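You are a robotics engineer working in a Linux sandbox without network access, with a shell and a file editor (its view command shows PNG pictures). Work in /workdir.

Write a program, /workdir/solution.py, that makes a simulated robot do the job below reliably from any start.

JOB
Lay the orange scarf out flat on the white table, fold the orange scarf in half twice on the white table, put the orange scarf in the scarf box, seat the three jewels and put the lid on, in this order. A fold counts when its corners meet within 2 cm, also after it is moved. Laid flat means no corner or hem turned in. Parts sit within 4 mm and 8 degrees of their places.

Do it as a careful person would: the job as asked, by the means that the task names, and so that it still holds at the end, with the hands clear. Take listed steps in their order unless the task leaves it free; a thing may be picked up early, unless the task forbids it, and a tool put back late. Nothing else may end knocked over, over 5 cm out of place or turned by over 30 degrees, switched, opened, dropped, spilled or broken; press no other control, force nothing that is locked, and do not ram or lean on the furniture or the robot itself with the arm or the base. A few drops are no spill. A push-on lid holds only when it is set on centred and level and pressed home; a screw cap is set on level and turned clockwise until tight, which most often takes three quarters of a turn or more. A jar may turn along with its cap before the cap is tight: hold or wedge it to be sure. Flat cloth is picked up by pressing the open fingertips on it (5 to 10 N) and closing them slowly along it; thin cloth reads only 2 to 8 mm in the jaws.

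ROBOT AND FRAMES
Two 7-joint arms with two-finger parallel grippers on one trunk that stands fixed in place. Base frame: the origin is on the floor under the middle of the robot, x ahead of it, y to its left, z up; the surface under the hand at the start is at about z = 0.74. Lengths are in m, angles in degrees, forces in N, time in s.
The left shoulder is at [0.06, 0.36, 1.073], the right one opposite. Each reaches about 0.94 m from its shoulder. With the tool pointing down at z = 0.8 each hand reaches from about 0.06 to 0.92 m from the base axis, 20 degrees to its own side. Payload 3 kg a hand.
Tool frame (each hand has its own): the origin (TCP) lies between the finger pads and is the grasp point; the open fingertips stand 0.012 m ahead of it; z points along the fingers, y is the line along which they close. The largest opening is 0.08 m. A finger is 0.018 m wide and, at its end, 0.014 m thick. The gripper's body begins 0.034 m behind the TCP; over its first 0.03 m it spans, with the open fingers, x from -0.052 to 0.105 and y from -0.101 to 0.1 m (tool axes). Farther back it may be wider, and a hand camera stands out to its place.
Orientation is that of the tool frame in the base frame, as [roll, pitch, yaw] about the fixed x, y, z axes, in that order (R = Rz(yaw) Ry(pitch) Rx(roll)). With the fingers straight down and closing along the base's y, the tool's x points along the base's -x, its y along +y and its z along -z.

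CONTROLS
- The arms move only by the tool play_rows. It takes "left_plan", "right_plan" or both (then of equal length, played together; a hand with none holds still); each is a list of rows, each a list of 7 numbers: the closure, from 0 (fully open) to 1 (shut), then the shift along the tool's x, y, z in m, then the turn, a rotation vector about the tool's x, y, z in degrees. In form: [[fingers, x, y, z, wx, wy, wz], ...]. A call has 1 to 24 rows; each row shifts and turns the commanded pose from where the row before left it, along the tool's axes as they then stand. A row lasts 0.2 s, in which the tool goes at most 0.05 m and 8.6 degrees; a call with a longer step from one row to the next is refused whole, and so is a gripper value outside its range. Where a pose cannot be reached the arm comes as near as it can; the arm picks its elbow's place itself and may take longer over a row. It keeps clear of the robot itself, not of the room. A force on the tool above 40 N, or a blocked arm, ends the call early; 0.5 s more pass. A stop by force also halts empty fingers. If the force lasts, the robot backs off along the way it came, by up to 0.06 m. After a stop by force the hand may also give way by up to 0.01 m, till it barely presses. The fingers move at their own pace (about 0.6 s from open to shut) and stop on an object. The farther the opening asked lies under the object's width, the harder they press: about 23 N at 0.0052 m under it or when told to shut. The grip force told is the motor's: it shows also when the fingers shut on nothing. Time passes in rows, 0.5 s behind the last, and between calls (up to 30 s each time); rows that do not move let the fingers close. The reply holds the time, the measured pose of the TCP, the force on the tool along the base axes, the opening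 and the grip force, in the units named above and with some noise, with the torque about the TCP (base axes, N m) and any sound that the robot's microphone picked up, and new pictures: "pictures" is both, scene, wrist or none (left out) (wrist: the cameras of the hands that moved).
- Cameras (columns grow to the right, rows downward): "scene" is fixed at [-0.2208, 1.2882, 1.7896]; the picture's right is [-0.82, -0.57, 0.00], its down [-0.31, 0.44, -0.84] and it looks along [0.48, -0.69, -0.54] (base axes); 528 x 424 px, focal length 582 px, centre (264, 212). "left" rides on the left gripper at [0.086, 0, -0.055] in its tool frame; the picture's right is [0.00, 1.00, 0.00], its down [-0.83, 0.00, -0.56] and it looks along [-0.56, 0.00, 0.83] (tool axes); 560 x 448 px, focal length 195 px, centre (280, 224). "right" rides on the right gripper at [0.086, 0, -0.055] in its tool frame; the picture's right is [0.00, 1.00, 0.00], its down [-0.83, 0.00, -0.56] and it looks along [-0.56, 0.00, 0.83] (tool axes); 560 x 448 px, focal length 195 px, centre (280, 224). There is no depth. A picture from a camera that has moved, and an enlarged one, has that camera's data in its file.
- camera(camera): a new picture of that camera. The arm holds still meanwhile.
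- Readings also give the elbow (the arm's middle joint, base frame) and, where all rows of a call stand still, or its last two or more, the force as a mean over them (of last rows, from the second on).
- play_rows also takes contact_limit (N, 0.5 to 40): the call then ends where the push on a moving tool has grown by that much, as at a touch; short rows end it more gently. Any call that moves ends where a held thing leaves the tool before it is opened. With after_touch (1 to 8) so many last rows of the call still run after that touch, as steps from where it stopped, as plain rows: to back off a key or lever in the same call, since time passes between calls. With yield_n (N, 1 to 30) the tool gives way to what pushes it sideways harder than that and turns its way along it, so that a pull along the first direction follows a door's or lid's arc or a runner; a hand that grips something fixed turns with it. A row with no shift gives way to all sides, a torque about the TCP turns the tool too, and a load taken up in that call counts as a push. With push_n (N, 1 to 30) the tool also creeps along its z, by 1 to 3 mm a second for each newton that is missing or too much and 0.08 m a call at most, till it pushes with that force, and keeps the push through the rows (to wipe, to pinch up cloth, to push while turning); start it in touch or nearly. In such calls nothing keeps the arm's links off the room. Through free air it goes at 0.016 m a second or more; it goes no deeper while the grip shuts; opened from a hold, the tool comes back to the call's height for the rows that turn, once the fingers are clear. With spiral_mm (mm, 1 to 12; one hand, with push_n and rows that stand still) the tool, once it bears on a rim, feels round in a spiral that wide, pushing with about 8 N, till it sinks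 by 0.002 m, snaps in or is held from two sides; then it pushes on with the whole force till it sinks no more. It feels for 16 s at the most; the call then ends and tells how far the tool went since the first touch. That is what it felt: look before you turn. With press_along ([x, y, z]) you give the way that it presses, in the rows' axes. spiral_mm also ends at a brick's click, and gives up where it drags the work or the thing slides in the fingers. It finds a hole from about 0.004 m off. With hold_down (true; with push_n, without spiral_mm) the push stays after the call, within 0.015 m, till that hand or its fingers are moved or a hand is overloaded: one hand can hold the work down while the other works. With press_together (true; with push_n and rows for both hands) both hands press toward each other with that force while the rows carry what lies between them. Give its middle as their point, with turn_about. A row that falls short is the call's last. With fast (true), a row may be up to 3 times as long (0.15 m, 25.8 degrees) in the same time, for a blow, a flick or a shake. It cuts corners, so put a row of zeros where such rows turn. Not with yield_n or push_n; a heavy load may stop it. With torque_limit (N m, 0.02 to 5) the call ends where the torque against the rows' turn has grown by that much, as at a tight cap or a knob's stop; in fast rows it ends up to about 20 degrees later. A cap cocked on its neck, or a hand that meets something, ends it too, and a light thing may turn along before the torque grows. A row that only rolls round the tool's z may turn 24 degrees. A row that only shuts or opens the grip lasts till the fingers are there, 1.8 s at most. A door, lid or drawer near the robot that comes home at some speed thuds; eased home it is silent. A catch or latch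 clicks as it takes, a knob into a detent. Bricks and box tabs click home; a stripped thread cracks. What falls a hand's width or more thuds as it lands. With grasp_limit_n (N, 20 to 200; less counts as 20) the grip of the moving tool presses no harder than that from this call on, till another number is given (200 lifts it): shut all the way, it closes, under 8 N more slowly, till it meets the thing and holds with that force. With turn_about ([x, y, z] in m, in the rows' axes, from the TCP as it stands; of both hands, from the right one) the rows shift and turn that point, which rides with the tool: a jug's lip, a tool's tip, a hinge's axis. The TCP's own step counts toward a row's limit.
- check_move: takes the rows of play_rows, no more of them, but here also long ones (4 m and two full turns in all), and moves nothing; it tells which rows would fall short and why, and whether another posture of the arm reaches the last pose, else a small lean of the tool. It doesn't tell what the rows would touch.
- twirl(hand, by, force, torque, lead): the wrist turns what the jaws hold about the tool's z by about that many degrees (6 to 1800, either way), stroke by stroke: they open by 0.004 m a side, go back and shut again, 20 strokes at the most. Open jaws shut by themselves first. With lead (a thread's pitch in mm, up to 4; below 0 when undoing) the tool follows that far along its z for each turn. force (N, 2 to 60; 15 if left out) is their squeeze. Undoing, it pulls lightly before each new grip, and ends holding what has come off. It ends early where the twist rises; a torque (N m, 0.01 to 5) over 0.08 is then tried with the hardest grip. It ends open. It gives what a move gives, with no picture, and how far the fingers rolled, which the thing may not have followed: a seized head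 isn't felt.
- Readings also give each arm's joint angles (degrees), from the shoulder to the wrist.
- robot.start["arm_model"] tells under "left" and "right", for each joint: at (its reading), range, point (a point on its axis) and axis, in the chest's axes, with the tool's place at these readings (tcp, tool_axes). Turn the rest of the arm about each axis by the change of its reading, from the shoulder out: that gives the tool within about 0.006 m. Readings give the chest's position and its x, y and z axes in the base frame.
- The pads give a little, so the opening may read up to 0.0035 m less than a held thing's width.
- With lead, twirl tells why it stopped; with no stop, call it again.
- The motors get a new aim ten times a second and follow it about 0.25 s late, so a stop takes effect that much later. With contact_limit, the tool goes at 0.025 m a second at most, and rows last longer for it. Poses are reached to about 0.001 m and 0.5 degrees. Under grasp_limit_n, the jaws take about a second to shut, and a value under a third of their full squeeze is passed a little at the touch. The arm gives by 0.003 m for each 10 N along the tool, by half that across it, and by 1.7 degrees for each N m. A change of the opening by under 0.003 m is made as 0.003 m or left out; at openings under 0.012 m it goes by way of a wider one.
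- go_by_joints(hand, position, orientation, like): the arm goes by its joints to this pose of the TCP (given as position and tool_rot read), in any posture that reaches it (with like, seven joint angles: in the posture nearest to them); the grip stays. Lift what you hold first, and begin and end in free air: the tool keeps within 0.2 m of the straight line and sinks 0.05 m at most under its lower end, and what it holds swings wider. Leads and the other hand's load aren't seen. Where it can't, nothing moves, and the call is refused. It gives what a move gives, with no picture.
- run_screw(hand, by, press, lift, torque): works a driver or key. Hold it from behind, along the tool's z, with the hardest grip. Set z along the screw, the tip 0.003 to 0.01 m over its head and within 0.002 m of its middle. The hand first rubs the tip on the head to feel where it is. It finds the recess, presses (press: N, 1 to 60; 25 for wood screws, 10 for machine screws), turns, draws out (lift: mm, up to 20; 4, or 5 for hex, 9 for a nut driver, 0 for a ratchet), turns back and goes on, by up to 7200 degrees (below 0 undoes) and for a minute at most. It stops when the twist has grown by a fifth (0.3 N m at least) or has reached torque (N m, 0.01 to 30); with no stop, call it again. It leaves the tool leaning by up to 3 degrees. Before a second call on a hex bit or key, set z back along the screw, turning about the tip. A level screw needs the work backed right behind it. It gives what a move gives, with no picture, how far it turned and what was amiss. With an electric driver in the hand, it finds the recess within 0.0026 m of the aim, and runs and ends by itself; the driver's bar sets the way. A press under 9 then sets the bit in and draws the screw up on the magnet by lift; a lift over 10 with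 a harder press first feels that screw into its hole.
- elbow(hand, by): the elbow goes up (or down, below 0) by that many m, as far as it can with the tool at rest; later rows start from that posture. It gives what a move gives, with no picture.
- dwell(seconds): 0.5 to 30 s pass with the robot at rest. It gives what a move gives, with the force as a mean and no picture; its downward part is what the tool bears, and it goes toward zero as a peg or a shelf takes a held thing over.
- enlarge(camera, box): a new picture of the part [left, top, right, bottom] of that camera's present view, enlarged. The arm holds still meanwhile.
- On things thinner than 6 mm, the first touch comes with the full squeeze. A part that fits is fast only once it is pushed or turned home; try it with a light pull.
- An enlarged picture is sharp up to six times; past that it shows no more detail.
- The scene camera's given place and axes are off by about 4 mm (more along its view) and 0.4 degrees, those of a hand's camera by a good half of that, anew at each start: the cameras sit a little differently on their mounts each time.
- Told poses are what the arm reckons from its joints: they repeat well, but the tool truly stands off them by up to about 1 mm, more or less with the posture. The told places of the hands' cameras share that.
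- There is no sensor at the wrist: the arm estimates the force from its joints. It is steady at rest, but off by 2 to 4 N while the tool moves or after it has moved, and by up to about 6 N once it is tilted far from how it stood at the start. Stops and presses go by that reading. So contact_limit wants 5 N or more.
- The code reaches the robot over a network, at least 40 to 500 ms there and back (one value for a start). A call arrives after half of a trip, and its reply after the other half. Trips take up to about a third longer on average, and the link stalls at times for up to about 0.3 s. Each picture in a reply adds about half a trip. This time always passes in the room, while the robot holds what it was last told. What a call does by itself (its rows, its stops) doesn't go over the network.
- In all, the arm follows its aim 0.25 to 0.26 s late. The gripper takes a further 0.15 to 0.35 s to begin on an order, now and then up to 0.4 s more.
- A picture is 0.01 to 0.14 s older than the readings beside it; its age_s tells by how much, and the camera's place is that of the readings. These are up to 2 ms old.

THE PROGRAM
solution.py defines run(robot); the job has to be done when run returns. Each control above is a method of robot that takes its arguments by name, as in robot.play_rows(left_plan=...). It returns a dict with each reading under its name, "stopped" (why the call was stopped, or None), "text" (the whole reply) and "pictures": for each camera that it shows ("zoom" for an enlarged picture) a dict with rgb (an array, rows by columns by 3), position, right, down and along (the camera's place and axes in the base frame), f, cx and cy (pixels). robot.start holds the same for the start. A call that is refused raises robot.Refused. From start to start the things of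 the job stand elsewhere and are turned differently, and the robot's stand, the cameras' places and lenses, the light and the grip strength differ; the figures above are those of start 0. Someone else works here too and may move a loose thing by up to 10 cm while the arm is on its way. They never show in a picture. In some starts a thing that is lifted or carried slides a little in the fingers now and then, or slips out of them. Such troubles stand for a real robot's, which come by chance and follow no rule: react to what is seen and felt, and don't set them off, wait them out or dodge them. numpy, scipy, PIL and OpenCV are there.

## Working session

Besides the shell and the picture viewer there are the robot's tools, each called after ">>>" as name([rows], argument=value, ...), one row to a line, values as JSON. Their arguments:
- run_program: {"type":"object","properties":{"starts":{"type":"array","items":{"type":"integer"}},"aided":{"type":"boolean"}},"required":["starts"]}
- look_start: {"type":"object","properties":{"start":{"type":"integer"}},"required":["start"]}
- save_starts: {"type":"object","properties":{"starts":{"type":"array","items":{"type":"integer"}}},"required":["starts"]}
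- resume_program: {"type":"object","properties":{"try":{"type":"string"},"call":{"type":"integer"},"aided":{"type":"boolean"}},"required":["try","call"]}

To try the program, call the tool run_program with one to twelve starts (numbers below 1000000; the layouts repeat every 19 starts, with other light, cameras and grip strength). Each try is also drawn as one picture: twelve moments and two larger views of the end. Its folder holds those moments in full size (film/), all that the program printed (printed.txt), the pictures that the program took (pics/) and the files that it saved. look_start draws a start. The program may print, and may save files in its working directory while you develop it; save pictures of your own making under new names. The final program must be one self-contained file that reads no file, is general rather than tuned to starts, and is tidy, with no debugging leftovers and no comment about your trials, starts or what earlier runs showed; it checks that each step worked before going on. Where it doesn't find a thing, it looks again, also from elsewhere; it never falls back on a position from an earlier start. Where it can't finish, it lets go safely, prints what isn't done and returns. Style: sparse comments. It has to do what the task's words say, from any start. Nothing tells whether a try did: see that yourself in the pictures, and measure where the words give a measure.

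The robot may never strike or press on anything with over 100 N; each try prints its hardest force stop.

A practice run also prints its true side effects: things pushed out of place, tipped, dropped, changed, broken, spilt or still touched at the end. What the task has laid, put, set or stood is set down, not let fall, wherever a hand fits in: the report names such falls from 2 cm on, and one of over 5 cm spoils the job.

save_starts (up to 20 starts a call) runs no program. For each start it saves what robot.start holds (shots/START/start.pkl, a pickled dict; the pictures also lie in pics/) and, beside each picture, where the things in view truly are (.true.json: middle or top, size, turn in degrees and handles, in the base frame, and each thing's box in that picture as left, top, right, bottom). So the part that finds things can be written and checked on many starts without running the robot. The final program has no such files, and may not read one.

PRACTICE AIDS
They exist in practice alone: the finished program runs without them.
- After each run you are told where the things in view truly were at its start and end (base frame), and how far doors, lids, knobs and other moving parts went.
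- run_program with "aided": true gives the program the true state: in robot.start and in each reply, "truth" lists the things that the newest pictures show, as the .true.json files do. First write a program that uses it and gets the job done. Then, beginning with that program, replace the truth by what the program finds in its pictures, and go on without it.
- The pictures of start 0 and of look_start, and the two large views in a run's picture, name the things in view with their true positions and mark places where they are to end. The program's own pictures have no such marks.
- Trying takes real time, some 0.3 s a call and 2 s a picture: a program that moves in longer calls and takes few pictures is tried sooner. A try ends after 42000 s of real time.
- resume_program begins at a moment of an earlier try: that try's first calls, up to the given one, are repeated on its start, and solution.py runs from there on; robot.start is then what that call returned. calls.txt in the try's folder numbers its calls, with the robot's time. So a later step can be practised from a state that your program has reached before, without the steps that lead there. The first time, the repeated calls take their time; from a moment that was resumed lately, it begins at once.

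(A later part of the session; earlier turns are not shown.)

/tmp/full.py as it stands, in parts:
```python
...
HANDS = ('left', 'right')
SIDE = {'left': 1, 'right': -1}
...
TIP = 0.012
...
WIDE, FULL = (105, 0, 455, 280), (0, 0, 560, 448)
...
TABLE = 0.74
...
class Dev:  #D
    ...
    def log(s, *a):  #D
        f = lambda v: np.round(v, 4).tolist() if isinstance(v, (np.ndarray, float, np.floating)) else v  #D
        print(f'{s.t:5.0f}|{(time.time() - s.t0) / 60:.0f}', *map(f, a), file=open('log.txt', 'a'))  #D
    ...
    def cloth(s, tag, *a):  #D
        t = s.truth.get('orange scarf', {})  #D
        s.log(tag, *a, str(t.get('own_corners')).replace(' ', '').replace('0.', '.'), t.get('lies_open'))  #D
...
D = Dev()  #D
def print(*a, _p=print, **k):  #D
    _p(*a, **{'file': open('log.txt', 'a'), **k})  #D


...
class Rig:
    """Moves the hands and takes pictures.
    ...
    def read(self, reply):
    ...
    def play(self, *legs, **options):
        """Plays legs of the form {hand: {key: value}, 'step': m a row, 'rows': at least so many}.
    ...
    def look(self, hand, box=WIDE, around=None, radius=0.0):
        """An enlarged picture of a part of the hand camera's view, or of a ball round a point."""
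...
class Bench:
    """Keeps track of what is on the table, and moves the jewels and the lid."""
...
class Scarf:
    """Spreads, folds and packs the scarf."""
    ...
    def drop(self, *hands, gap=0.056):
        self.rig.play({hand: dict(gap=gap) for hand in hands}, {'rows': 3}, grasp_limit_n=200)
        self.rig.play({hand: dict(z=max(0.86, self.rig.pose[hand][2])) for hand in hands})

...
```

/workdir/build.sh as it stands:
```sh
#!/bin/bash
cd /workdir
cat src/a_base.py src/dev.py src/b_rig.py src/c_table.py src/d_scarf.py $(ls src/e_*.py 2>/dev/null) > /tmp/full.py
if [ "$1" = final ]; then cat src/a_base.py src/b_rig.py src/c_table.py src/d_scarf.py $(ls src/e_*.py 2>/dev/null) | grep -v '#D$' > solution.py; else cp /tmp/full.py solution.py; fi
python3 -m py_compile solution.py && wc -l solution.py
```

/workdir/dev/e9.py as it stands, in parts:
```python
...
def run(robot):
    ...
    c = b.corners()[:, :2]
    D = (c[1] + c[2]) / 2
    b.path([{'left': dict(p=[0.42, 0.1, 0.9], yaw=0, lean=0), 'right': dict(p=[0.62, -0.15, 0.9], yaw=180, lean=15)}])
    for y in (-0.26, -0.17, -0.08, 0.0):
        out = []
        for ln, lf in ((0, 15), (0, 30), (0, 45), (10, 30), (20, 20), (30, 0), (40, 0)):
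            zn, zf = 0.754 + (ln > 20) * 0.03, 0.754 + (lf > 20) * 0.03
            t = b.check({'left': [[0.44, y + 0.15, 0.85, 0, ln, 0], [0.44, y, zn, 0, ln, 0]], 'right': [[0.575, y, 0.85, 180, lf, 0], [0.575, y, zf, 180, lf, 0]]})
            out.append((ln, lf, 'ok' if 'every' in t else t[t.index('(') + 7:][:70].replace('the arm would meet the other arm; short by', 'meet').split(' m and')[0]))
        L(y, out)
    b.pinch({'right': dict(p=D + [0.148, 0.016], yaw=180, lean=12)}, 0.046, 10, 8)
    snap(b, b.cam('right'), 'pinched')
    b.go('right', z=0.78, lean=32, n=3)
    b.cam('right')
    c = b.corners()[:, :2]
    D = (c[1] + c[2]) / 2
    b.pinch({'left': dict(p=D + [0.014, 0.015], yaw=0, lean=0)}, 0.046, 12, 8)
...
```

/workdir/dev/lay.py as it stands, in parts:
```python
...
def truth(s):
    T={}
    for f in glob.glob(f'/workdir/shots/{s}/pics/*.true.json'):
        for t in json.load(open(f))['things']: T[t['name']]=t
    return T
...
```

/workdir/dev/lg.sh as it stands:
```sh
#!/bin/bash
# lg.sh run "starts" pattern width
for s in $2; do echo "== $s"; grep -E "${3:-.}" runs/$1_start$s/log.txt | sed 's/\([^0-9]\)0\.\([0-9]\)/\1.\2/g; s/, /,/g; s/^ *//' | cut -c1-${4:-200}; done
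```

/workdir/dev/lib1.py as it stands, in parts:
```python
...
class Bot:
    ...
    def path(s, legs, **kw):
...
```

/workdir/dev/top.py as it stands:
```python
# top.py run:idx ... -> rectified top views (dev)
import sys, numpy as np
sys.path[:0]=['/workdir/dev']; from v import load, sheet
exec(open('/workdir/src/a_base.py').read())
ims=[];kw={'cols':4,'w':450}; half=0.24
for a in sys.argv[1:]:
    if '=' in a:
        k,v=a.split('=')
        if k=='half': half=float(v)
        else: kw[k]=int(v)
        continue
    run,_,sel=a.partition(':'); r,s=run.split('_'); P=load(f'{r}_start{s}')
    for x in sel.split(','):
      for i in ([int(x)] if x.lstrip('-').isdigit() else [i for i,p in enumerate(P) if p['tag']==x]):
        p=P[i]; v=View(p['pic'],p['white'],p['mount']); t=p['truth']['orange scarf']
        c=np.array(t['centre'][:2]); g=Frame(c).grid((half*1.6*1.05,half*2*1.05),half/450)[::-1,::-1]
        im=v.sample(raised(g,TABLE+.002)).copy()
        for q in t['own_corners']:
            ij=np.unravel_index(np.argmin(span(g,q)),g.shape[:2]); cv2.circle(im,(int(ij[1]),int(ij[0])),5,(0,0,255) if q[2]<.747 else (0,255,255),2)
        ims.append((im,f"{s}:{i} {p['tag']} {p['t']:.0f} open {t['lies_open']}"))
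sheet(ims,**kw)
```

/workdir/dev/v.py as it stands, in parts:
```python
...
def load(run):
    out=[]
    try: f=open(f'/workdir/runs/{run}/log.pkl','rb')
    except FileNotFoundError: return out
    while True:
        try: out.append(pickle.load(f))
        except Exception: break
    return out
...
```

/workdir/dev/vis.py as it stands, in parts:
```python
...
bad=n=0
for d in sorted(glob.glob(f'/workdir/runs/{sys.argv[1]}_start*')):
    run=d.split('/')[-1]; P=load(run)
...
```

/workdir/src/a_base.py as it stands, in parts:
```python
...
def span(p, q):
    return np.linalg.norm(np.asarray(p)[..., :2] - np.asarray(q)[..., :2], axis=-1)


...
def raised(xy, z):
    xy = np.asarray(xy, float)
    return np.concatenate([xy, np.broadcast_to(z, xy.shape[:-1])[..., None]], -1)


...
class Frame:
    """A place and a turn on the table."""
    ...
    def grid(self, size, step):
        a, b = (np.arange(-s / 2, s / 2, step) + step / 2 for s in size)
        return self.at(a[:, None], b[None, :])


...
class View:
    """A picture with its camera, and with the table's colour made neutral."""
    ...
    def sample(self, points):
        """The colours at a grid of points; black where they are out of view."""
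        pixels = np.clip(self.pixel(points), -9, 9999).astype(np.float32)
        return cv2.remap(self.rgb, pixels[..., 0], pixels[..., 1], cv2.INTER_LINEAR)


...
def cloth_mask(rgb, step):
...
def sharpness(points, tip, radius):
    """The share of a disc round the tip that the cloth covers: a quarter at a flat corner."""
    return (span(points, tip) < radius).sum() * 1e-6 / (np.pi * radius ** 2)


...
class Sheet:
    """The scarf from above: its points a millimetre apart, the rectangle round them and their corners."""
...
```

>>> resume_program(try="011_start10", call=60, aided=true)

```text
start 10: the program ran to its end; ended at 144 s after 34 calls; force stops 0; side effects: none; picture: runs/016_start10/film.png
truly, at the start (base frame, m): orange scarf middle [0.601, -0.034, 0.759], its own corners [[0.602, 0.106, 0.741], [0.679, 0.024, 0.741], [0.535, -0.069, 0.743], [0.608, 0.03, 0.794]], 21% lying open; white table top [0.635, 0.04, 0.74], turned 0.0 degrees; scarf box inside top [0.737, 0.391, 0.744], turned 117.0 degrees; scarf box middle [0.725, 0.416, 0.763], turned 27.0 degrees; scarf box lid middle [0.684, -0.374, 0.761], turned -30.0 degrees; scarf ring middle [0.432, -0.225, 0.752], turned 99.0 degrees; round brooch middle [0.475, -0.143, 0.749], turned 83.0 degrees; square brooch middle [0.445, -0.373, 0.749], turned -102.0 degrees
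truly, at the end (base frame, m): orange scarf middle [0.462, 0.059, 0.743], its own corners [[0.409, 0.23, 0.741], [0.405, -0.109, 0.741], [0.4, -0.125, 0.741], [0.439, 0.223, 0.742]], 42% lying open; white table top [0.635, 0.04, 0.74], turned 0.0 degrees; scarf box inside top [0.737, 0.391, 0.744], turned 117.0 degrees; scarf box middle [0.725, 0.416, 0.763], turned 27.0 degrees; scarf box lid middle [0.684, -0.374, 0.761], turned -30.0 degrees; scarf ring middle [0.432, -0.225, 0.752], turned 99.0 degrees; round brooch middle [0.475, -0.143, 0.749], turned 83.0 degrees; square brooch middle [0.445, -0.373, 0.749], turned -102.0 degrees
```

```bash
cd /workdir; dev/lg.sh 016 10 . 230
```

```text
== 10
91|6    TEXT ['every row is in reach']
91|6 TRY ('x',.03,.032,.014,8) [[.41,.241,.742],[.407,-.102,.741],[.404,-.104,.741],[.404,.246,.741]] .51
99|6    TEXT ['stopped in row 9 (right hand): the held thing left the tool; the commanded pose is now the measured one']
102|7 pinched {'left': .0019,'right': .0015} [[.407,.244,.741],[.407,-.101,.741],[.422,-.103,.742],[.426,.248,.743]] .46
103|7 lifted {'left': .0019,'right': .0015} [[.405,.244,.741],[.407,-.101,.741],[.434,-.103,.779],[.442,.247,.782]] .43
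108|7 dropped [[.405,.244,.741],[.406,-.101,.741],[.437,-.101,.742],[.438,.247,.75]] .43
108|7 TRY ('y',.03,.032,.014,8) [[.405,.244,.741],[.406,-.101,.741],[.437,-.101,.742],[.438,.247,.75]] .43
120|8 pinched {'left': .0,'right': .0018} [[.404,.237,.741],[.405,-.103,.741],[.43,-.111,.741],[.434,.238,.744]] .42
121|9 lifted {'left': .0,'right': .0018} [[.404,.23,.742],[.398,-.112,.741],[.436,-.121,.778],[.432,.227,.745]] .42
126|9 dropped [[.404,.23,.742],[.398,-.112,.741],[.416,-.125,.741],[.432,.227,.745]] .43
126|9 TRY ('d',.03,.045,0,8) [[.404,.23,.742],[.398,-.112,.741],[.416,-.125,.741],[.432,.227,.745]] .43
138|10 pinched {'left': .0016,'right': .0025} [[.412,.227,.741],[.405,-.108,.741],[.429,-.122,.743],[.44,.22,.745]] .4
140|11 lifted {'left': .0016,'right': .0025} [[.412,.227,.744],[.405,-.109,.741],[.434,-.125,.781],[.441,.219,.742]] .37
144|11 dropped [[.409,.23,.741],[.405,-.109,.741],[.4,-.125,.741],[.439,.223,.742]] .42
```

```bash
cd /workdir && cat > src/e_exp.py <<'E'


def run(robot):
    import os
    n = int(os.getcwd().split('/')[-1].split('_')[0])
    rig = Rig(robot); bench = Bench(rig); bench.edge = 0.371
    scarf = Scarf(rig, bench)
    def corners():
        rig.look('left', FULL)
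        return np.array(D.truth['orange scarf']['own_corners'])
    # gap, roll at first, roll at the end, force, inward shift
    gap, r0, r1, force, shift = [(.05, 3, 3, 10, 0), (.05, 3, 6, 10, .02), (.04, 8, 8, 8, .016), (.05, 0, 0, 16, .01)][(n - 17) % 4]
    try:
      for _ in range(2):
        c = corners(); spots = {}
        for hand in HANDS:
            s = SIDE[hand]; two = c[np.argsort(-s * c[:, 1])[:2]]
            corner = np.array([two[:, 0].min(), s * (s * two[:, 1]).min()])
            spots[hand] = dict(xy=corner + (gap / 2 - 0.004 + TIP * np.sin(np.radians(r0)) * -1, -s * 0.016), yaw=-90 * s, lean=0, roll=r0 * s)
        D.cloth('TRY', (gap, r0, r1, force, shift))
        low = lambda g, r: TABLE + 0.001 + TIP + (g / 2 + 0.014) * np.sin(np.radians(r))
        rig.play({h: dict(spot, z=0.82, gap=gap) for h, spot in spots.items()},
                 {**{h: dict(z=low(gap, r0) + 0.012) for h in spots}, 'step': 0.035}, {**{h: dict(z=low(gap, r0)) for h in spots}, 'step': 0.006})
        rig.play({**{h: {} for h in spots}, 'rows': 6}, push_n=force)
        D.log('pressed', {h: rig.pose[h].round(4).tolist() for h in spots}, low(gap, r0), D.last['left_contact_force'], D.last['right_contact_force'])
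        st = rig.play({**{h: dict(gap=0, roll=r1 * SIDE[h], x=rig.pose[h][0] + shift, z=rig.pose[h][2] + low(0.004, r1) - low(gap, r0)) for h in spots}, 'rows': 12}, push_n=force)
        D.log('closed', {h: rig.pose[h].round(4).tolist() for h in spots}, dict(rig.width), D.last['left_contact_force'], D.last['right_contact_force'])
        if st: rig.play({h: dict(gap=0) for h in spots}, {'rows': 2}, grasp_limit_n=200)
        rig.play({**{h: dict(z=0.78) for h in spots}, 'step': 0.012}, {h: dict(z=0.81) for h in HANDS}, {'rows': 2}, grasp_limit_n=200)
        for h in HANDS: rig.look(h, (200, 200, 360, 328))
        D.cloth('lifted', dict(rig.width))
        rig.play({h: dict(z=0.775, roll=0, x=spots[h]['xy'][0] - 0.004) for h in HANDS})
        scarf.drop(*HANDS); corners(); D.cloth('dropped')
    except Exception: import traceback; D.log('CRASH', traceback.format_exc())
E
./build.sh
```

```text
1313 solution.py
```

>>> resume_program(try="011_start10", call=60, aided=true)

```text
start 10: the program ran to its end; ended at 125 s after 23 calls; force stops 1, the hardest at 40 N; side effects: none; picture: runs/017_start10/film.png
truly, at the start (base frame, m): orange scarf middle [0.601, -0.034, 0.759], its own corners [[0.602, 0.106, 0.741], [0.679, 0.024, 0.741], [0.535, -0.069, 0.743], [0.608, 0.03, 0.794]], 21% lying open; white table top [0.635, 0.04, 0.74], turned 0.0 degrees; scarf box inside top [0.737, 0.391, 0.744], turned 117.0 degrees; scarf box middle [0.725, 0.416, 0.763], turned 27.0 degrees; scarf box lid middle [0.684, -0.374, 0.761], turned -30.0 degrees; scarf ring middle [0.432, -0.225, 0.752], turned 99.0 degrees; round brooch middle [0.475, -0.143, 0.749], turned 83.0 degrees; square brooch middle [0.445, -0.373, 0.749], turned -102.0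 degrees
truly, at the end (base frame, m): orange scarf middle [0.424, 0.075, 0.739], its own corners [[0.363, 0.244, 0.715], [0.368, -0.103, 0.725], [0.353, -0.095, 0.72], [0.364, 0.246, 0.712]], 44% lying open; white table top [0.635, 0.04, 0.74], turned 0.0 degrees; scarf box inside top [0.737, 0.391, 0.744], turned 117.0 degrees; scarf box middle [0.725, 0.416, 0.763], turned 27.0 degrees; scarf box lid middle [0.684, -0.374, 0.761], turned -30.0 degrees; scarf ring middle [0.432, -0.225, 0.752], turned 99.0 degrees; round brooch middle [0.475, -0.143, 0.749], turned 83.0 degrees
```

>>> resume_program(try="011_start10", call=60, aided=true)

```text
start 10: the program ran to its end; ended at 123 s after 24 calls; force stops 2, the hardest at 40 N; side effects: none; picture: runs/018_start10/film.png
truly, at the start (base frame, m): orange scarf middle [0.601, -0.034, 0.759], its own corners [[0.602, 0.106, 0.741], [0.679, 0.024, 0.741], [0.535, -0.069, 0.743], [0.608, 0.03, 0.794]], 21% lying open; white table top [0.635, 0.04, 0.74], turned 0.0 degrees; scarf box inside top [0.737, 0.391, 0.744], turned 117.0 degrees; scarf box middle [0.725, 0.416, 0.763], turned 27.0 degrees; scarf box lid middle [0.684, -0.374, 0.761], turned -30.0 degrees; scarf ring middle [0.432, -0.225, 0.752], turned 99.0 degrees; round brooch middle [0.475, -0.143, 0.749], turned 83.0 degrees; square brooch middle [0.445, -0.373, 0.749], turned -102.0 degrees
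truly, at the end (base frame, m): orange scarf middle [0.433, 0.072, 0.741], its own corners [[0.367, 0.241, 0.726], [0.367, -0.102, 0.726], [0.356, -0.099, 0.717], [0.368, 0.245, 0.741]], 47% lying open; white table top [0.635, 0.04, 0.74], turned 0.0 degrees; scarf box inside top [0.737, 0.391, 0.744], turned 117.0 degrees; scarf box middle [0.725, 0.416, 0.763], turned 27.0 degrees; scarf box lid middle [0.684, -0.374, 0.761], turned -30.0 degrees; scarf ring middle [0.432, -0.225, 0.752], turned 99.0 degrees; round brooch middle [0.475, -0.143, 0.749], turned 83.0 degrees
```

>>> resume_program(try="011_start10", call=60, aided=true)

```text
start 10: the program ran to its end; ended at 124 s after 23 calls; force stops 0; side effects: none; picture: runs/019_start10/film.png
truly, at the start (base frame, m): orange scarf middle [0.601, -0.034, 0.759], its own corners [[0.602, 0.106, 0.741], [0.679, 0.024, 0.741], [0.535, -0.069, 0.743], [0.608, 0.03, 0.794]], 21% lying open; white table top [0.635, 0.04, 0.74], turned 0.0 degrees; scarf box inside top [0.737, 0.391, 0.744], turned 117.0 degrees; scarf box middle [0.725, 0.416, 0.763], turned 27.0 degrees; scarf box lid middle [0.684, -0.374, 0.761], turned -30.0 degrees; scarf ring middle [0.432, -0.225, 0.752], turned 99.0 degrees; round brooch middle [0.475, -0.143, 0.749], turned 83.0 degrees; square brooch middle [0.445, -0.373, 0.749], turned -102.0 degrees
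truly, at the end (base frame, m): orange scarf middle [0.47, 0.074, 0.742], its own corners [[0.413, 0.246, 0.741], [0.4, -0.095, 0.741], [0.372, -0.104, 0.741], [0.37, 0.247, 0.741]], 54% lying open; white table top [0.635, 0.04, 0.74], turned 0.0 degrees; scarf box inside top [0.737, 0.391, 0.744], turned 117.0 degrees; scarf box middle [0.725, 0.416, 0.763], turned 27.0 degrees; scarf box lid middle [0.684, -0.374, 0.761], turned -30.0 degrees; scarf ring middle [0.432, -0.225, 0.752], turned 99.0 degrees; round brooch middle [0.475, -0.143, 0.749], turned 83.0 degrees
```

>>> resume_program(try="011_start10", call=60, aided=true)

```text
start 10: the program ran to its end; ended at 121 s after 22 calls; force stops 0; side effects: none; picture: runs/020_start10/film.png
truly, at the start (base frame, m): orange scarf middle [0.601, -0.034, 0.759], its own corners [[0.602, 0.106, 0.741], [0.679, 0.024, 0.741], [0.535, -0.069, 0.743], [0.608, 0.03, 0.794]], 21% lying open; white table top [0.635, 0.04, 0.74], turned 0.0 degrees; scarf box inside top [0.737, 0.391, 0.744], turned 117.0 degrees; scarf box middle [0.725, 0.416, 0.763], turned 27.0 degrees; scarf box lid middle [0.684, -0.374, 0.761], turned -30.0 degrees; scarf ring middle [0.432, -0.225, 0.752], turned 99.0 degrees; round brooch middle [0.475, -0.143, 0.749], turned 83.0 degrees; square brooch middle [0.445, -0.373, 0.749], turned -102.0 degrees
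truly, at the end (base frame, m): orange scarf middle [0.444, 0.069, 0.743], its own corners [[0.363, 0.237, 0.736], [0.38, -0.111, 0.741], [0.373, -0.103, 0.741], [0.367, 0.238, 0.745]], 46% lying open; white table top [0.635, 0.04, 0.74], turned 0.0 degrees; scarf box inside top [0.737, 0.391, 0.744], turned 117.0 degrees; scarf box middle [0.725, 0.416, 0.763], turned 27.0 degrees; scarf box lid middle [0.684, -0.374, 0.761], turned -30.0 degrees; scarf ring middle [0.432, -0.225, 0.752], turned 99.0 degrees; round brooch middle [0.475, -0.143, 0.749], turned 83.0 degrees
```

```bash
cd /workdir; for r in 017 018 019 020; do dev/lg.sh $r 10 'TRY|pressed|closed|lifted|dropped|CRASH|stopped' 250; done
```

```text
== 10
91|0 TRY (.05,3,3,10,0) [[.41,.241,.742],[.407,-.102,.741],[.404,-.104,.741],[.404,.246,.741]] .51
97|0 pressed {'left': [.4244,.2254,.7536,-90.2,.0,2.3],'right': [.4243,-.0848,.754,89.9913,.2002,-2.5]} .755 [-5.3,-2.2,9.6] [.1,-4.0,9.6]
101|1 closed {'left': [.4254,.2259,.7535,-90.0119,-.2004,3.4],'right': [.4255,-.0847,.7536,89.9741,.4008,-3.6999]} {'left': .0092,'right': .0097} [-2.5,-1.3,9.6] [1.5,-1.0,7.3]
103|2 lifted {'left': .0029,'right': .0065} [[.425,.239,.79],[.425,-.098,.79],[.423,-.098,.799],[.424,.239,.794]] .4
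107|2 dropped [[.375,.245,.741],[.382,-.103,.741],[.379,-.099,.741],[.381,.244,.742]] .5
107|2 TRY (.05,3,3,10,0) [[.375,.245,.741],[.382,-.103,.741],[.379,-.099,.741],[.381,.244,.742]] .5
111|3 pressed {'left': [.395,.2284,.7532,-89.9,.0,2.6],'right': [.4,-.0829,.7535,90.0,.0,-2.5]} .755 [-2.1,-.8,11.3] [.9,-2.7,8.0]
112|3    TEXT ['stopped in row 3 (left hand): the force on the tool passed its limit at 40 N (the readings are from after the stop); the commanded pose is now the measured one']
112|3 closed {'left': [.3943,.2279,.7533,-90.2906,.2002,2.7],'right': [.3984,-.0822,.7534,90.3126,-.3003,-2.4]} {'left': .0393,'right': .037} [-.4,-.4,1.1] [2.4,-2.2,.8]
120|4 lifted {'left': .0032,'right': .0025} [[.394,.243,.797],[.399,-.101,.797],[.398,-.098,.805],[.393,.238,.797]] .38
125|5 dropped [[.364,.244,.715],[.368,-.103,.725],[.353,-.095,.72],[.366,.246,.712]] .44
== 10
91|0 TRY (.05,3,6,10,.02) [[.41,.241,.742],[.407,-.102,.741],[.404,-.104,.741],[.404,.246,.741]] .51
97|0 pressed {'left': [.4249,.2255,.7536,-90.1,.0,2.4],'right': [.4239,-.0848,.754,90.0913,.2002,-2.5]} .755 [-2.5,-.9,9.1] [.3,-3.4,9.4]
99|0    TEXT ['stopped in row 8 (right hand): the force on the tool passed its limit at 40 N (the readings are from after the stop); the commanded pose is now the measured one']
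99|0 closed {'left': [.434,.2252,.7538,-89.8853,.2005,4.2],'right': [.4348,-.0847,.7538,90.2,.0,-4.0]} {'left': .015,'right': .0159} [-.4,-.6,-.3] [.0,-1.1,9.1]
103|1 lifted {'left': .0095,'right': .0025} [[.391,.232,.743],[.435,-.1,.796],[.433,-.103,.805],[.43,.244,.8]] .42
108|1 dropped [[.391,.235,.743],[.388,-.101,.741],[.379,-.101,.741],[.387,.243,.741]] .48
108|1 TRY (.05,3,6,10,.02) [[.391,.235,.743],[.388,-.101,.741],[.379,-.101,.741],[.387,.243,.741]] .48
111|2 pressed {'left': [.4066,.2189,.7537,-90.3,-.0,2.2],'right': [.3999,-.0843,.7536,90.0,.0,-2.6]} .755 [-1.5,-2.0,10.0] [-1.3,-1.7,9.3]
113|2    TEXT ['stopped in row 3 (right hand): the force on the tool passed its limit at 40 N (the readings are from after the stop); the commanded pose is now the measured one']
113|2 closed {'left': [.4077,.218,.7536,-90.296,.1001,2.3],'right': [.4018,-.0843,.7538,90.2045,-.1001,-2.6]} {'left': .0374,'right': .0372} [.6,-.9,.5] [1.4,-2.2,.5]
117|3 lifted {'left': .0078,'right': .0025} [[.405,.235,.795],[.402,-.099,.796],[.401,-.1,.809],[.401,.242,.795]] .39
122|4 dropped [[.367,.241,.726],[.367,-.102,.726],[.358,-.099,.717],[.368,.245,.741]] .47
== 10
91|0 TRY (.04,8,8,8,.016) [[.41,.241,.742],[.407,-.102,.741],[.404,-.104,.741],[.404,.246,.741]] .51
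97|0 pressed {'left': [.4187,.2259,.7564,-90.013,-.1008,7.4],'right': [.4191,-.0846,.7568,89.9737,.2017,-7.5]} .7577 [-2.8,-1.1,6.5] [-.5,-3.9,10.6]
100|1    TEXT ['stopped in row 12 (right hand): the held thing left the tool; the commanded pose is now the measured one']
100|1 closed {'left': [.4336,.2252,.7542,-90.3288,-.2021,8.1999],'right': [.4348,-.0849,.7549,89.9148,-.1011,-8.4]} {'left': .0019,'right': .0019} [-1.3,-.6,1.5] [1.0,-2.4,1.6]
104|1 lifted {'left': .0019,'right': .0019} [[.412,.244,.743],[.4,-.095,.741],[.436,-.105,.796],[.435,.245,.797]] .46
109|2 dropped [[.411,.244,.741],[.4,-.095,.741],[.385,-.104,.741],[.388,.247,.742]] .52
109|2 TRY (.04,8,8,8,.016) [[.411,.244,.741],[.4,-.095,.741],[.385,-.104,.741],[.388,.247,.742]] .52
114|2 pressed {'left': [.403,.2278,.7567,-89.887,.1008,7.4],'right': [.3992,-.0797,.7562,90.1,.0,-7.5]} .7577 [-3.1,-2.4,7.8] [-.3,-3.7,7.7]
117|3 closed {'left': [.4175,.2282,.7545,-90.0149,-.1011,8.5],'right': [.4132,-.0799,.7543,90.4295,-.2022,-8.3999]} {'left': .0019,'right': .0019} [-5.0,-1.1,8.4] [-6.9,-2.9,9.8]
119|3 lifted {'left': .0019,'right': .0019} [[.413,.245,.743],[.405,-.096,.741],[.416,-.103,.796],[.421,.247,.795]] .46
124|4 dropped [[.413,.246,.741],[.4,-.095,.741],[.372,-.104,.741],[.37,.247,.741]] .54
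== 10
91|0 TRY (.05,0,0,16,.01) [[.41,.241,.742],[.407,-.102,.741],[.404,-.104,.741],[.404,.246,.741]] .51
97|1 pressed {'left': [.4254,.2254,.7533,-90.2031,-.3,.6],'right': [.4252,-.0841,.7536,89.7972,.2,-.8]} .753 [-3.3,-1.4,14.6] [-2.0,-3.2,15.2]
100|1 closed {'left': [.4349,.2258,.7538,-90.2965,-.4,-.5],'right': [.4349,-.0839,.754,90.0014,.2,.4]} {'left': .0096,'right': .009} [-5.3,-.4,15.5] [-.5,-3.2,16.4]
102|2 lifted {'left': .009,'right': .0029} [[.384,.236,.742],[.434,-.1,.79],[.434,-.1,.799],[.429,.246,.795]] .45
107|2 dropped [[.381,.236,.741],[.397,-.108,.741],[.393,-.099,.741],[.394,.246,.743]] .49
107|2 TRY (.05,0,0,16,.01) [[.381,.236,.741],[.397,-.108,.741],[.393,-.099,.741],[.394,.246,.743]] .49
111|3 pressed {'left': [.4023,.2195,.7533,-89.8024,-.2,.7],'right': [.4155,-.0822,.7534,89.8,.0,-.8]} .753 [-1.9,-.4,16.0] [-2.7,-3.3,14.3]
114|3 closed {'left': [.4115,.2192,.7536,-89.5993,-.2,-.2],'right': [.4237,-.0813,.754,90.1986,-.2,.4]} {'left': .0029,'right': .0037} [-3.8,.2,14.1] [-4.1,-3.1,18.5]
116|4 lifted {'left': .0025,'right': .0032} [[.411,.237,.793],[.424,-.105,.791],[.423,-.099,.79],[.407,.246,.805]] .37
120|4 dropped [[.363,.237,.736],[.38,-.111,.741],[.373,-.103,.741],[.367,.238,.745]] .46
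```

```bash
cd /workdir && python3 dev/v.py 017_10 018_10; python3 dev/v.py cols=4 w=380 017_10:1,2 018_10:1,2 019_10:1,2 020_10:1,2
```

```text
017_10 0:corners@91 1:run@103 2:run@103 3:corners@107 4:corners@107 5:run@120 6:run@120 7:corners@125
018_10 0:corners@91 1:run@103 2:run@103 3:corners@108 4:corners@108 5:run@117 6:run@117 7:corners@122
```

View /workdir/pics/a.png

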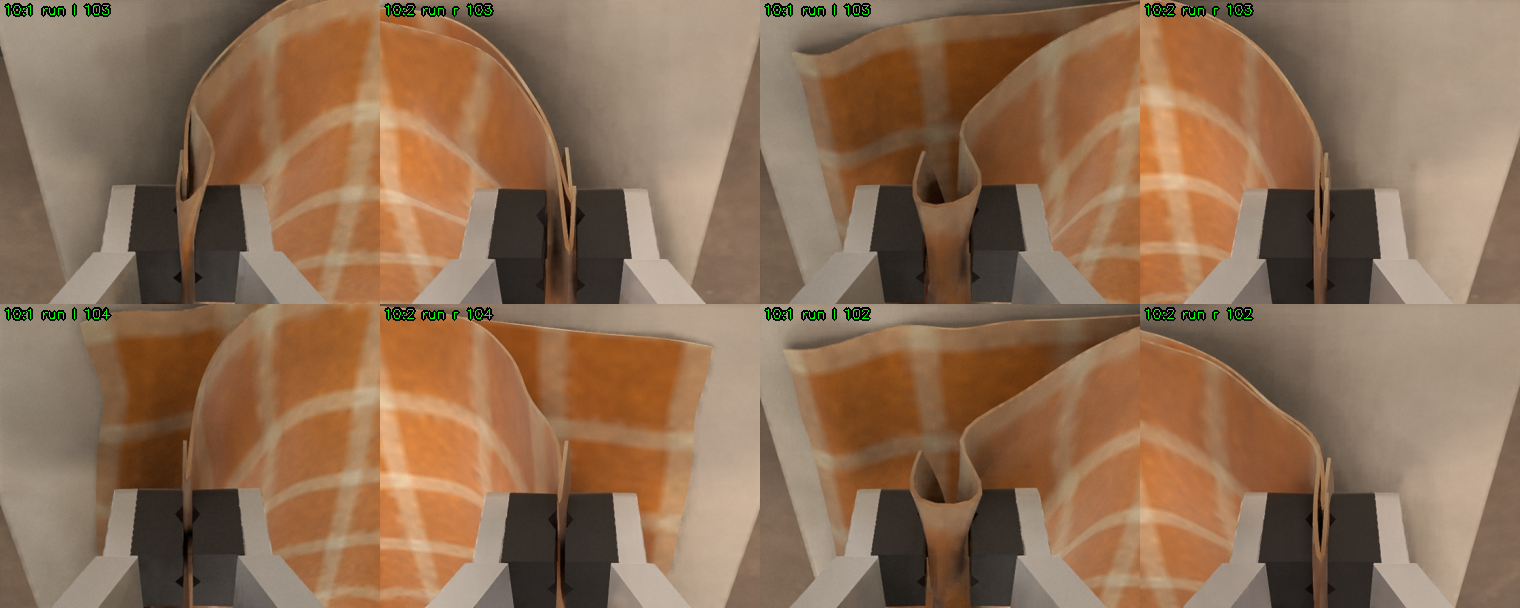

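```bash
cd /workdir && for s in 19 20 21 23 24 26 28 29 31 34 35 36; do echo "== $s $(grep -h ' work ' runs/015_start$s/log.txt | cut -c8-)"; grep -hE "trail |meet the other|TROUBLE.*take_trailing" runs/015_start$s/log.txt | sed 's/\([^0-9]\)0\.\([0-9]\)/\1.\2/g; s/, /,/g; s/^ *//; s/hand out of reach,approached as far as the arm can//; s/the arm would meet the other arm/MEET/; s/\[.run.,.*take_trailing_corner.//; s/degrees.*//' | sed -E 's/(trail \S+ \S+ \S+).*/\1/; s/TROUBLE (.{12}).*\{.left.: (\[[^]]*\]),.right.: (\[[^]]*\]).*/T \1 \2 \3/' | cut -c1-130 | uniq | head -7; done; cat dev/mock.py | head -60
```

```text
== 19  work [0.65, -0.0567]
138|15 trail [.5915,-.0572] 34.5626 .2876
147|17 T the trailing [.8,.095,.86,-50.0,.0,-.1] [.609,-.046,.773,-55.1,.0,-.2]
201|25 trail [.6895,-.1082] 76.7099 .3713
== 20  work [0.6, 0.0312]
131|15 trail [.4825,.0577] 7.9054 .2404
134|15    TEXT ['right : row 7 (row 7: MEET; short by .02 m and 7.0 
134|15 T stopped in r [.752,.18,.861,-50.101,-.1,.3] [.498,-.003,.939,-38.399,-.3,-.2]
202|26 trail [.4775,.0497] 15.6663 .253
206|26    TEXT ['right : row 8 (row 8: MEET; short by .023 m and 8.0 
206|26 T a hand did n [.75,.181,.86,-50.002,-.3,.3] [.497,.028,.897,-57.001,-.3,.1]
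278|36 T a hand did n [.629,.1,.97,-229.2,.0,-.6] [.361,-.598,1.048,.1,.1,-.1]
== 21  work [0.602, -0.016]
143|14 trail [.4595,.0255] 3.9386 .2315
278|34    TEXT ['left : row 15 (row 15: MEET; short by .011 m and .0 
278|34 T a hand did n [.313,-.129,1.11,-230.001,-.2,.3] [.36,-.6,1.049,-.1,.0,.2]
325|40 T a hand did n [.313,-.144,1.073,-49.901,.4,-.2] [.361,-.6,1.049,-.1,-.1,-.1]
== 23  work [0.602, -0.0639]
126|16 trail [.4935,-.0384] 8.9709 .1494
217|32 trail [.5195,-.0274] 1.0279 .2562
328|52 trail [.5205,-.1144] 38.8253 .2746
337|55 T the trailing [.751,.085,.86,-50.1,.0,-.2] [.538,-.101,.774,-51.2,.0,.4]
396|64 trail [.5225,-.0954] 38.0507 .335
== 24  work [0.652, -0.0308]
139|16 trail [.5525,-.0473] 29.6048 .2434
148|19 T the trailing [.801,.118,.86,-50.0,.0,.0] [.572,-.035,.773,-60.401,-.3,.2]
206|27 trail [.4745,.0937] 10.6847 .251
290|41 trail [.5705,-.0223] 29.4546 .3103
294|42    TEXT ['right : row 8 (row 8: MEET; short by .011 m and 3.0 
294|42 T a hand did n [.802,.12,.863,-50.0,.1,.1] [.586,-.018,.868,-57.6,-.2,.1]
347|49 trail [.5925,-.0543] 34.8559 .3121
== 26  work [0.652, -0.0337]
143|15 trail [.5955,-.0062] 33.0419 .2839
244|32 trail [.4795,.0458] 7.894 .2801
247|33    TEXT ['right : row 8 (row 8: MEET; short by .021 m and 7.0 
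247|33 T a hand did n [.801,.116,.858,-50.1,.1,-.1] [.513,-.003,.906,-53.2,.0,-.2]
302|41 trail [.5625,.0108] 14.1065 .2852
304|41    TEXT ['right : row 4 (row 4: MEET; short by .018 m and 6.0 
304|41 T a hand did n [.801,.117,.86,-49.9,-.2,-.1] [.555,-.085,.969,-23.7,-.1,-.1]
== 28  work [0.6, 0.0488]
145|15 trail [.4745,.0513] 19.002 .2417
233|30 trail [.5265,.0373] 37.2815 .2468
236|31    TEXT ['right : row 6 (row 6: MEET; short by .021 m and 6.0 
236|31 T a hand did n [.749,.199,.861,-49.999,.2,.2] [.529,.024,.899,-39.501,.3,-.2]
293|38 trail [.5895,.0953] 35.7513 .2959
296|39    TEXT ['right : row 4 (row 4: MEET; short by .032 m and 7.0 
296|39 T a hand did n [.75,.199,.861,-49.9,.1,.1] [.542,.021,.95,-24.1,-.1,.1]
== 29  work [0.6, 0.024]
89|8 trail [.4915,.0005] 25.33 .2851
180|26 trail [.6105,.0015] 53.1609 .2716
183|26    TEXT ['right : row 5 (row 5: MEET; short by .041 m and 7.0 
183|26 T a hand did n [.75,.174,.861,-50.0,.0,.3] [.599,.002,.889,-30.1,-.2,.0]
186|26    TEXT ['right : row 1 (row 1: MEET; short by .009 m and .0 
186|27    TEXT ['right : row 1 (row 1: MEET; short by .009 m and .0 
246|35 trail [.4715,-.0095] 29.0728 .2819
== 31  work [0.602, -0.1374]
170|18 trail [.5405,-.0999] 32.6596 .2783
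271|35 trail [.5345,-.0449] 28.7571 .3622
274|36    TEXT ['right : row 8 (row 8: MEET; short by .007 m and 2.0 
274|36 T a hand did n [.75,.014,.859,-49.7,.1,.1] [.552,-.04,.864,-59.799,-.4,-.2]
277|36    TEXT ['right : row 1 (row 1: MEET; short by .014 m and .0 
278|37    TEXT ['right : row 1 (row 1: MEET; short by .012 m and .0 
281|37    TEXT ['right : row 1 (row 1: MEET; short by .012 m and .0 
== 34  work [0.6, -0.0126]
172|17 T a hand did n [.658,.074,.965,-229.101,.1,-.6] [.362,-.6,1.052,.0,.0,-.1]
230|27 T a hand did n [.659,.072,.966,-229.601,.1,-.6] [.362,-.598,1.05,.0,.0,-.1]
292|36 T a hand did n [.658,.073,.967,-229.502,.2,-.7] [.361,-.599,1.049,.0,.0,-.1]
356|45 trail [.5455,-.0421] 32.7236 .2578
359|45    TEXT ['right : row 7 (row 7: MEET; short by .01 m and 3.0 
359|45 T a hand did n [.75,.137,.859,-50.001,.3,-.2] [.559,-.034,.869,-54.0,.2,.1]
424|56 trail [.5015,-.0641] 38.395 .2645
== 35  work [0.654, -0.094]
150|17 trail [.6145,-.0445] 4.9548 .2847
154|18    TEXT ['right : row 10 (row 10: MEET; short by .019 m and 6.0 
154|18 T a hand did n [.805,.054,.858,-50.182,5.205,2.39] [.628,-.055,.873,-68.8,-.2,-.0]
223|27 trail [.6285,-.0825] 9.8866 .2818
315|43 trail [.5145,-.1455] 30.987 .3015
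415|58 trail [.7155,-.1035] 71.4973 .3529
419|59 T stopped in r [.816,.077,.854,-226.578,-3.902,-1.796] [.709,-.086,.874,-13.379,2.303,2.998]
== 36  work [0.65, -0.118]
169|21 trail [.5255,-.0835] 14.6682 .2301
262|36 trail [.6435,-.0615] 28.1871 .258
266|36    TEXT ['right : row 8 (row 8: MEET; short by .033 m and 8.0 
266|36 T a hand did n [.806,.045,.853,-47.943,6.002,1.492] [.642,-.075,.885,-52.821,.903,4.999]
326|44 T a hand did n [.781,.018,.953,-228.549,-6.316,-4.075] [.361,-.597,1.05,.0,-.1,-.1]
388|53 trail [.5175,-.1765] 32.0641 .2787
"""Kinematic dry run: catches Python errors, refused rows and poses out of reach."""
import sys, json, glob, numpy as np
sys.path.insert(0,'/workdir')
import solution as S
from scipy.spatial.transform import Rotation as R
class Robot:
    class Refused(Exception): pass
    def __init__(s):
        s.p={'left':np.array([.53,.3,1.03]),'right':np.array([.59,-.27,1.05])}; s.R={h:R.from_euler('xyz',[180,0,180],degrees=True) for h in s.p}
        s.w={h:.08 for h in s.p}; s.t=0; s.thing=.002; s.start=s.reply(); s.worst={}
    def reply(s,stopped=None):
        r={'clock':s.t,'stopped':stopped,'text':''}
        for h in s.p: r.update({h+'_position':s.p[h].copy(),h+'_tool_rot':s.R[h].as_euler('xyz',degrees=True),h+'_grip_width':s.w[h]})
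        return r
    def play_rows(s,**k):
        fr=[f for f in __import__('traceback').extract_stack() if 'solution' in f.filename]
        names=[f.name for f in fr if f.name not in('send','play','go','haul','run','<module>')]
        n=max(len(k.get(h+'_plan',[])) for h in s.p); assert 1<=n<=24
        for i in range(n):
            for h in s.p:
                if h+'_plan' not in k: continue
                row=np.array(k[h+'_plan'][i]); assert np.linalg.norm(row[1:4])<=.05 and np.linalg.norm(row[4:])<=8.6,(names,row)
                s.p[h]=s.p[h]+s.R[h].apply(row[1:4]); s.R[h]=s.R[h]*R.from_rotvec(row[4:],degrees=True)
                s.w[h]=max((1-row[0])*.08, s.thing if row[0]>.99 else 0)
                f=s.R[h].as_matrix()[:,2]; w=s.p[h]-.21*f-np.array([.06,.36*S.SIDE[h],1.073]); L=np.hypot(w@f,np.linalg.norm(np.cross(w,f))-.088)
                if L>.712: s.worst[names[-1]+h[0]]=round(max(L,s.worst.get(names[-1]+h[0],0)),3)
            s.t+=.2
            if k.get('contact_limit') and names[-1]=='lower' and i==n-2: return s.reply('touch')
            if k.get('contact_limit') and names[-1]=='stretch' and i==n-4: return s.reply('touch')
        s.t+=1
        return s.reply()
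for k in map(int,sys.argv[1:]):
    T={}
    for f in glob.glob(f'/workdir/shots/{k}/pics/*.true.json'):
        for x in json.load(open(f))['things']: T[x['name']]=x
    ro=Robot(); rig=S.Rig(ro); b=S.Bench(rig); sc=S.Scarf(rig,b); S.D.start=k; F=S.Frame
    c=T['white table']['top']; b.table=F(c); b.edge=c[0]-.264
    b.box=F(T['scarf box']['centre'],T['scarf box']['yaw']); b.lid=F(T['scarf box lid']['centre'],T['scarf box lid']['yaw'])
    b.jewels={n:np.array(T[m]['centre'][:2]) for n,m in (('ring','scarf ring'),('round brooch',)*2,('square brooch',)*2)}
    b.choose_work_area(); y=b.work.xy[1]; e=b.edge
    rig.look=lambda *a,**k:None; b.survey=lambda *a:None
    S.fit_cuboid=lambda v,f,*a:f
    def close(hand,name,xy): rig.travel(hand,xy,.87,0); ro.thing=S.WIDTH[name]; return F(xy,10)
    b.close_look=close
    tl=S.Bench.take_lid
    def take_lid(hand): ro.thing=.025; tl(b,hand)
    b.take_lid=take_lid
    rect=lambda x,yy,sx,sy,a=0:F((x,yy),a).grid((sx,sy),.001).reshape(-1,2)
    tri=rect(e-.01,y,.345,.345,45); tri=tri[tri[:,0]>e+.0]
    near=rect(e+.21,y,.345,.345); near=near[(near-(e+.21,y))@(1,-1)<.25]
    far=rect(e+.21,y,.345,.345); far=far[(far-(e+.21,y))@(-1,-1)<.25]
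    seq=[rect(.63,y,.13,.27,10),rect(e+.22,y,.4,.1,40),tri,near,far,rect(e+.21,y,.345,.345),rect(e+.12,y,.1725,.345),None]
    def outline(hand,x,yy,z):
        rig.travel(hand,(e+x,yy),z,0,gap=.08); ro.thing=.002 if len(seq)>2 else .003
        p=seq.pop(0) if len(seq)>1 else rect(e+.12,sc.lane,.1725,.1725)
        return p
    sc.outline=outline; sc.seen_corner=lambda h,g,d:np.array(g)
    tc=S.Scarf.take_trailing_corner
    def trail(): ro.thing=.002; tc(sc)
    sc.take_trailing_corner=trail
```

```bash
cd /workdir && cat > dev/flat.py <<'E'
# flat.py run [least]: measures of the outlines that lie mostly open
import sys, glob, numpy as np
sys.path[:0]=['/workdir/dev']; from v import load
exec(open('/workdir/src/a_base.py').read())
lo=float(sys.argv[2]) if len(sys.argv)>2 else .85
for d in sorted(glob.glob(f'/workdir/runs/{sys.argv[1]}_start*')):
    P=load(d.split('/')[-1])
    for i,p in enumerate(P):
        t=p['truth'].get('orange scarf')
        if p['tag']!='outline' or not t or t['lies_open']<lo: continue
        v=View(p['pic'],p['white'],p['mount']); g=Frame(t['centre']).grid((.46,.6),.001)
        s=Sheet(g[cloth_mask(v.sample(raised(g,TABLE+.002)),.001)])
        K=[(-1,1),(1,1),(1,-1),(-1,-1)]; c=np.array([s.corner[k] for k in K]); T=np.array(t['own_corners'])
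        f=lambda a:' '.join(f'{x*1000:3.0f}' for x in a)
        print(d.split('start')[-1],i,t['lies_open'],'area %.3f'%(s.area/.35**2),'sides',f(span(c,np.roll(c,1,0))),'| sh25',f([sharpness(s.points,q,.025)/10 for q in c]),'| sh60',f([sharpness(s.points,q,.06)/10 for q in c]),'| miss',f([s.missing[k] for k in K]),'| true off',f([span(T,q).min() for q in c]),'z',f([T[np.argmin(span(T,q)),2]-.74 for q in c]))
E
python3 dev/flat.py 015
```

```text
19 31 0.96 area 0.985 sides 347 340 326 329 | sh25  29  44  34  32 | sh60  26  38  30  29 | miss   5  23  23  12 | true off   3  13   4   3 z   2   1   5   1
19 33 0.95 area 0.975 sides 353 339 322 317 | sh25  24  40  34  29 | sh60  24  37  30  29 | miss   7  25  24  22 | true off   4  17   4   4 z   3   1   5   1
19 35 0.93 area 0.957 sides 347 327 339 309 | sh25  22  45  36  28 | sh60  23  37  31  29 | miss   2  27  31  14 | true off   5  14   6   4 z  12   1   4   1
19 37 0.93 area 0.963 sides 348 323 341 314 | sh25  24  43  35  26 | sh60  24  37  31  28 | miss   4  27  24  18 | true off   7  16   6   4 z   7   1   4   1
19 39 0.93 area 0.950 sides 346 317 340 309 | sh25  21  44  35  30 | sh60  24  37  31  30 | miss   6  26  25  19 | true off   6  16   5   2 z   1   1   4   1
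19 43 0.93 area 0.950 sides 347 316 340 309 | sh25  22  44  35  29 | sh60  24  37  31  30 | miss   7  25  24  19 | true off   8  16   5   2 z   1   1   4   1
21 23 0.98 area 1.003 sides 347 354 335 339 | sh25  35  24  31  31 | sh60  29  24  30  29 | miss   9  10  14  15 | true off   8  12   8   2 z   1   2   2   1
21 25 0.96 area 1.003 sides 342 345 344 339 | sh25  38  29  34  27 | sh60  30  26  31  27 | miss  12   8  14   8 | true off   6  11   4   1 z   1   4   1  12
35 32 0.96 area 0.992 sides 342 357 319 331 | sh25  32  26  37  35 | sh60  28  27  35  29 | miss   7  30  24  11 | true off   3  26  17   5 z   1   1   0   1
```

```bash
cd /workdir && python3 dev/top.py cols=3 w=520 015_19:31,39 015_21:23,25 015_35:32
```

```text
(no output)
```

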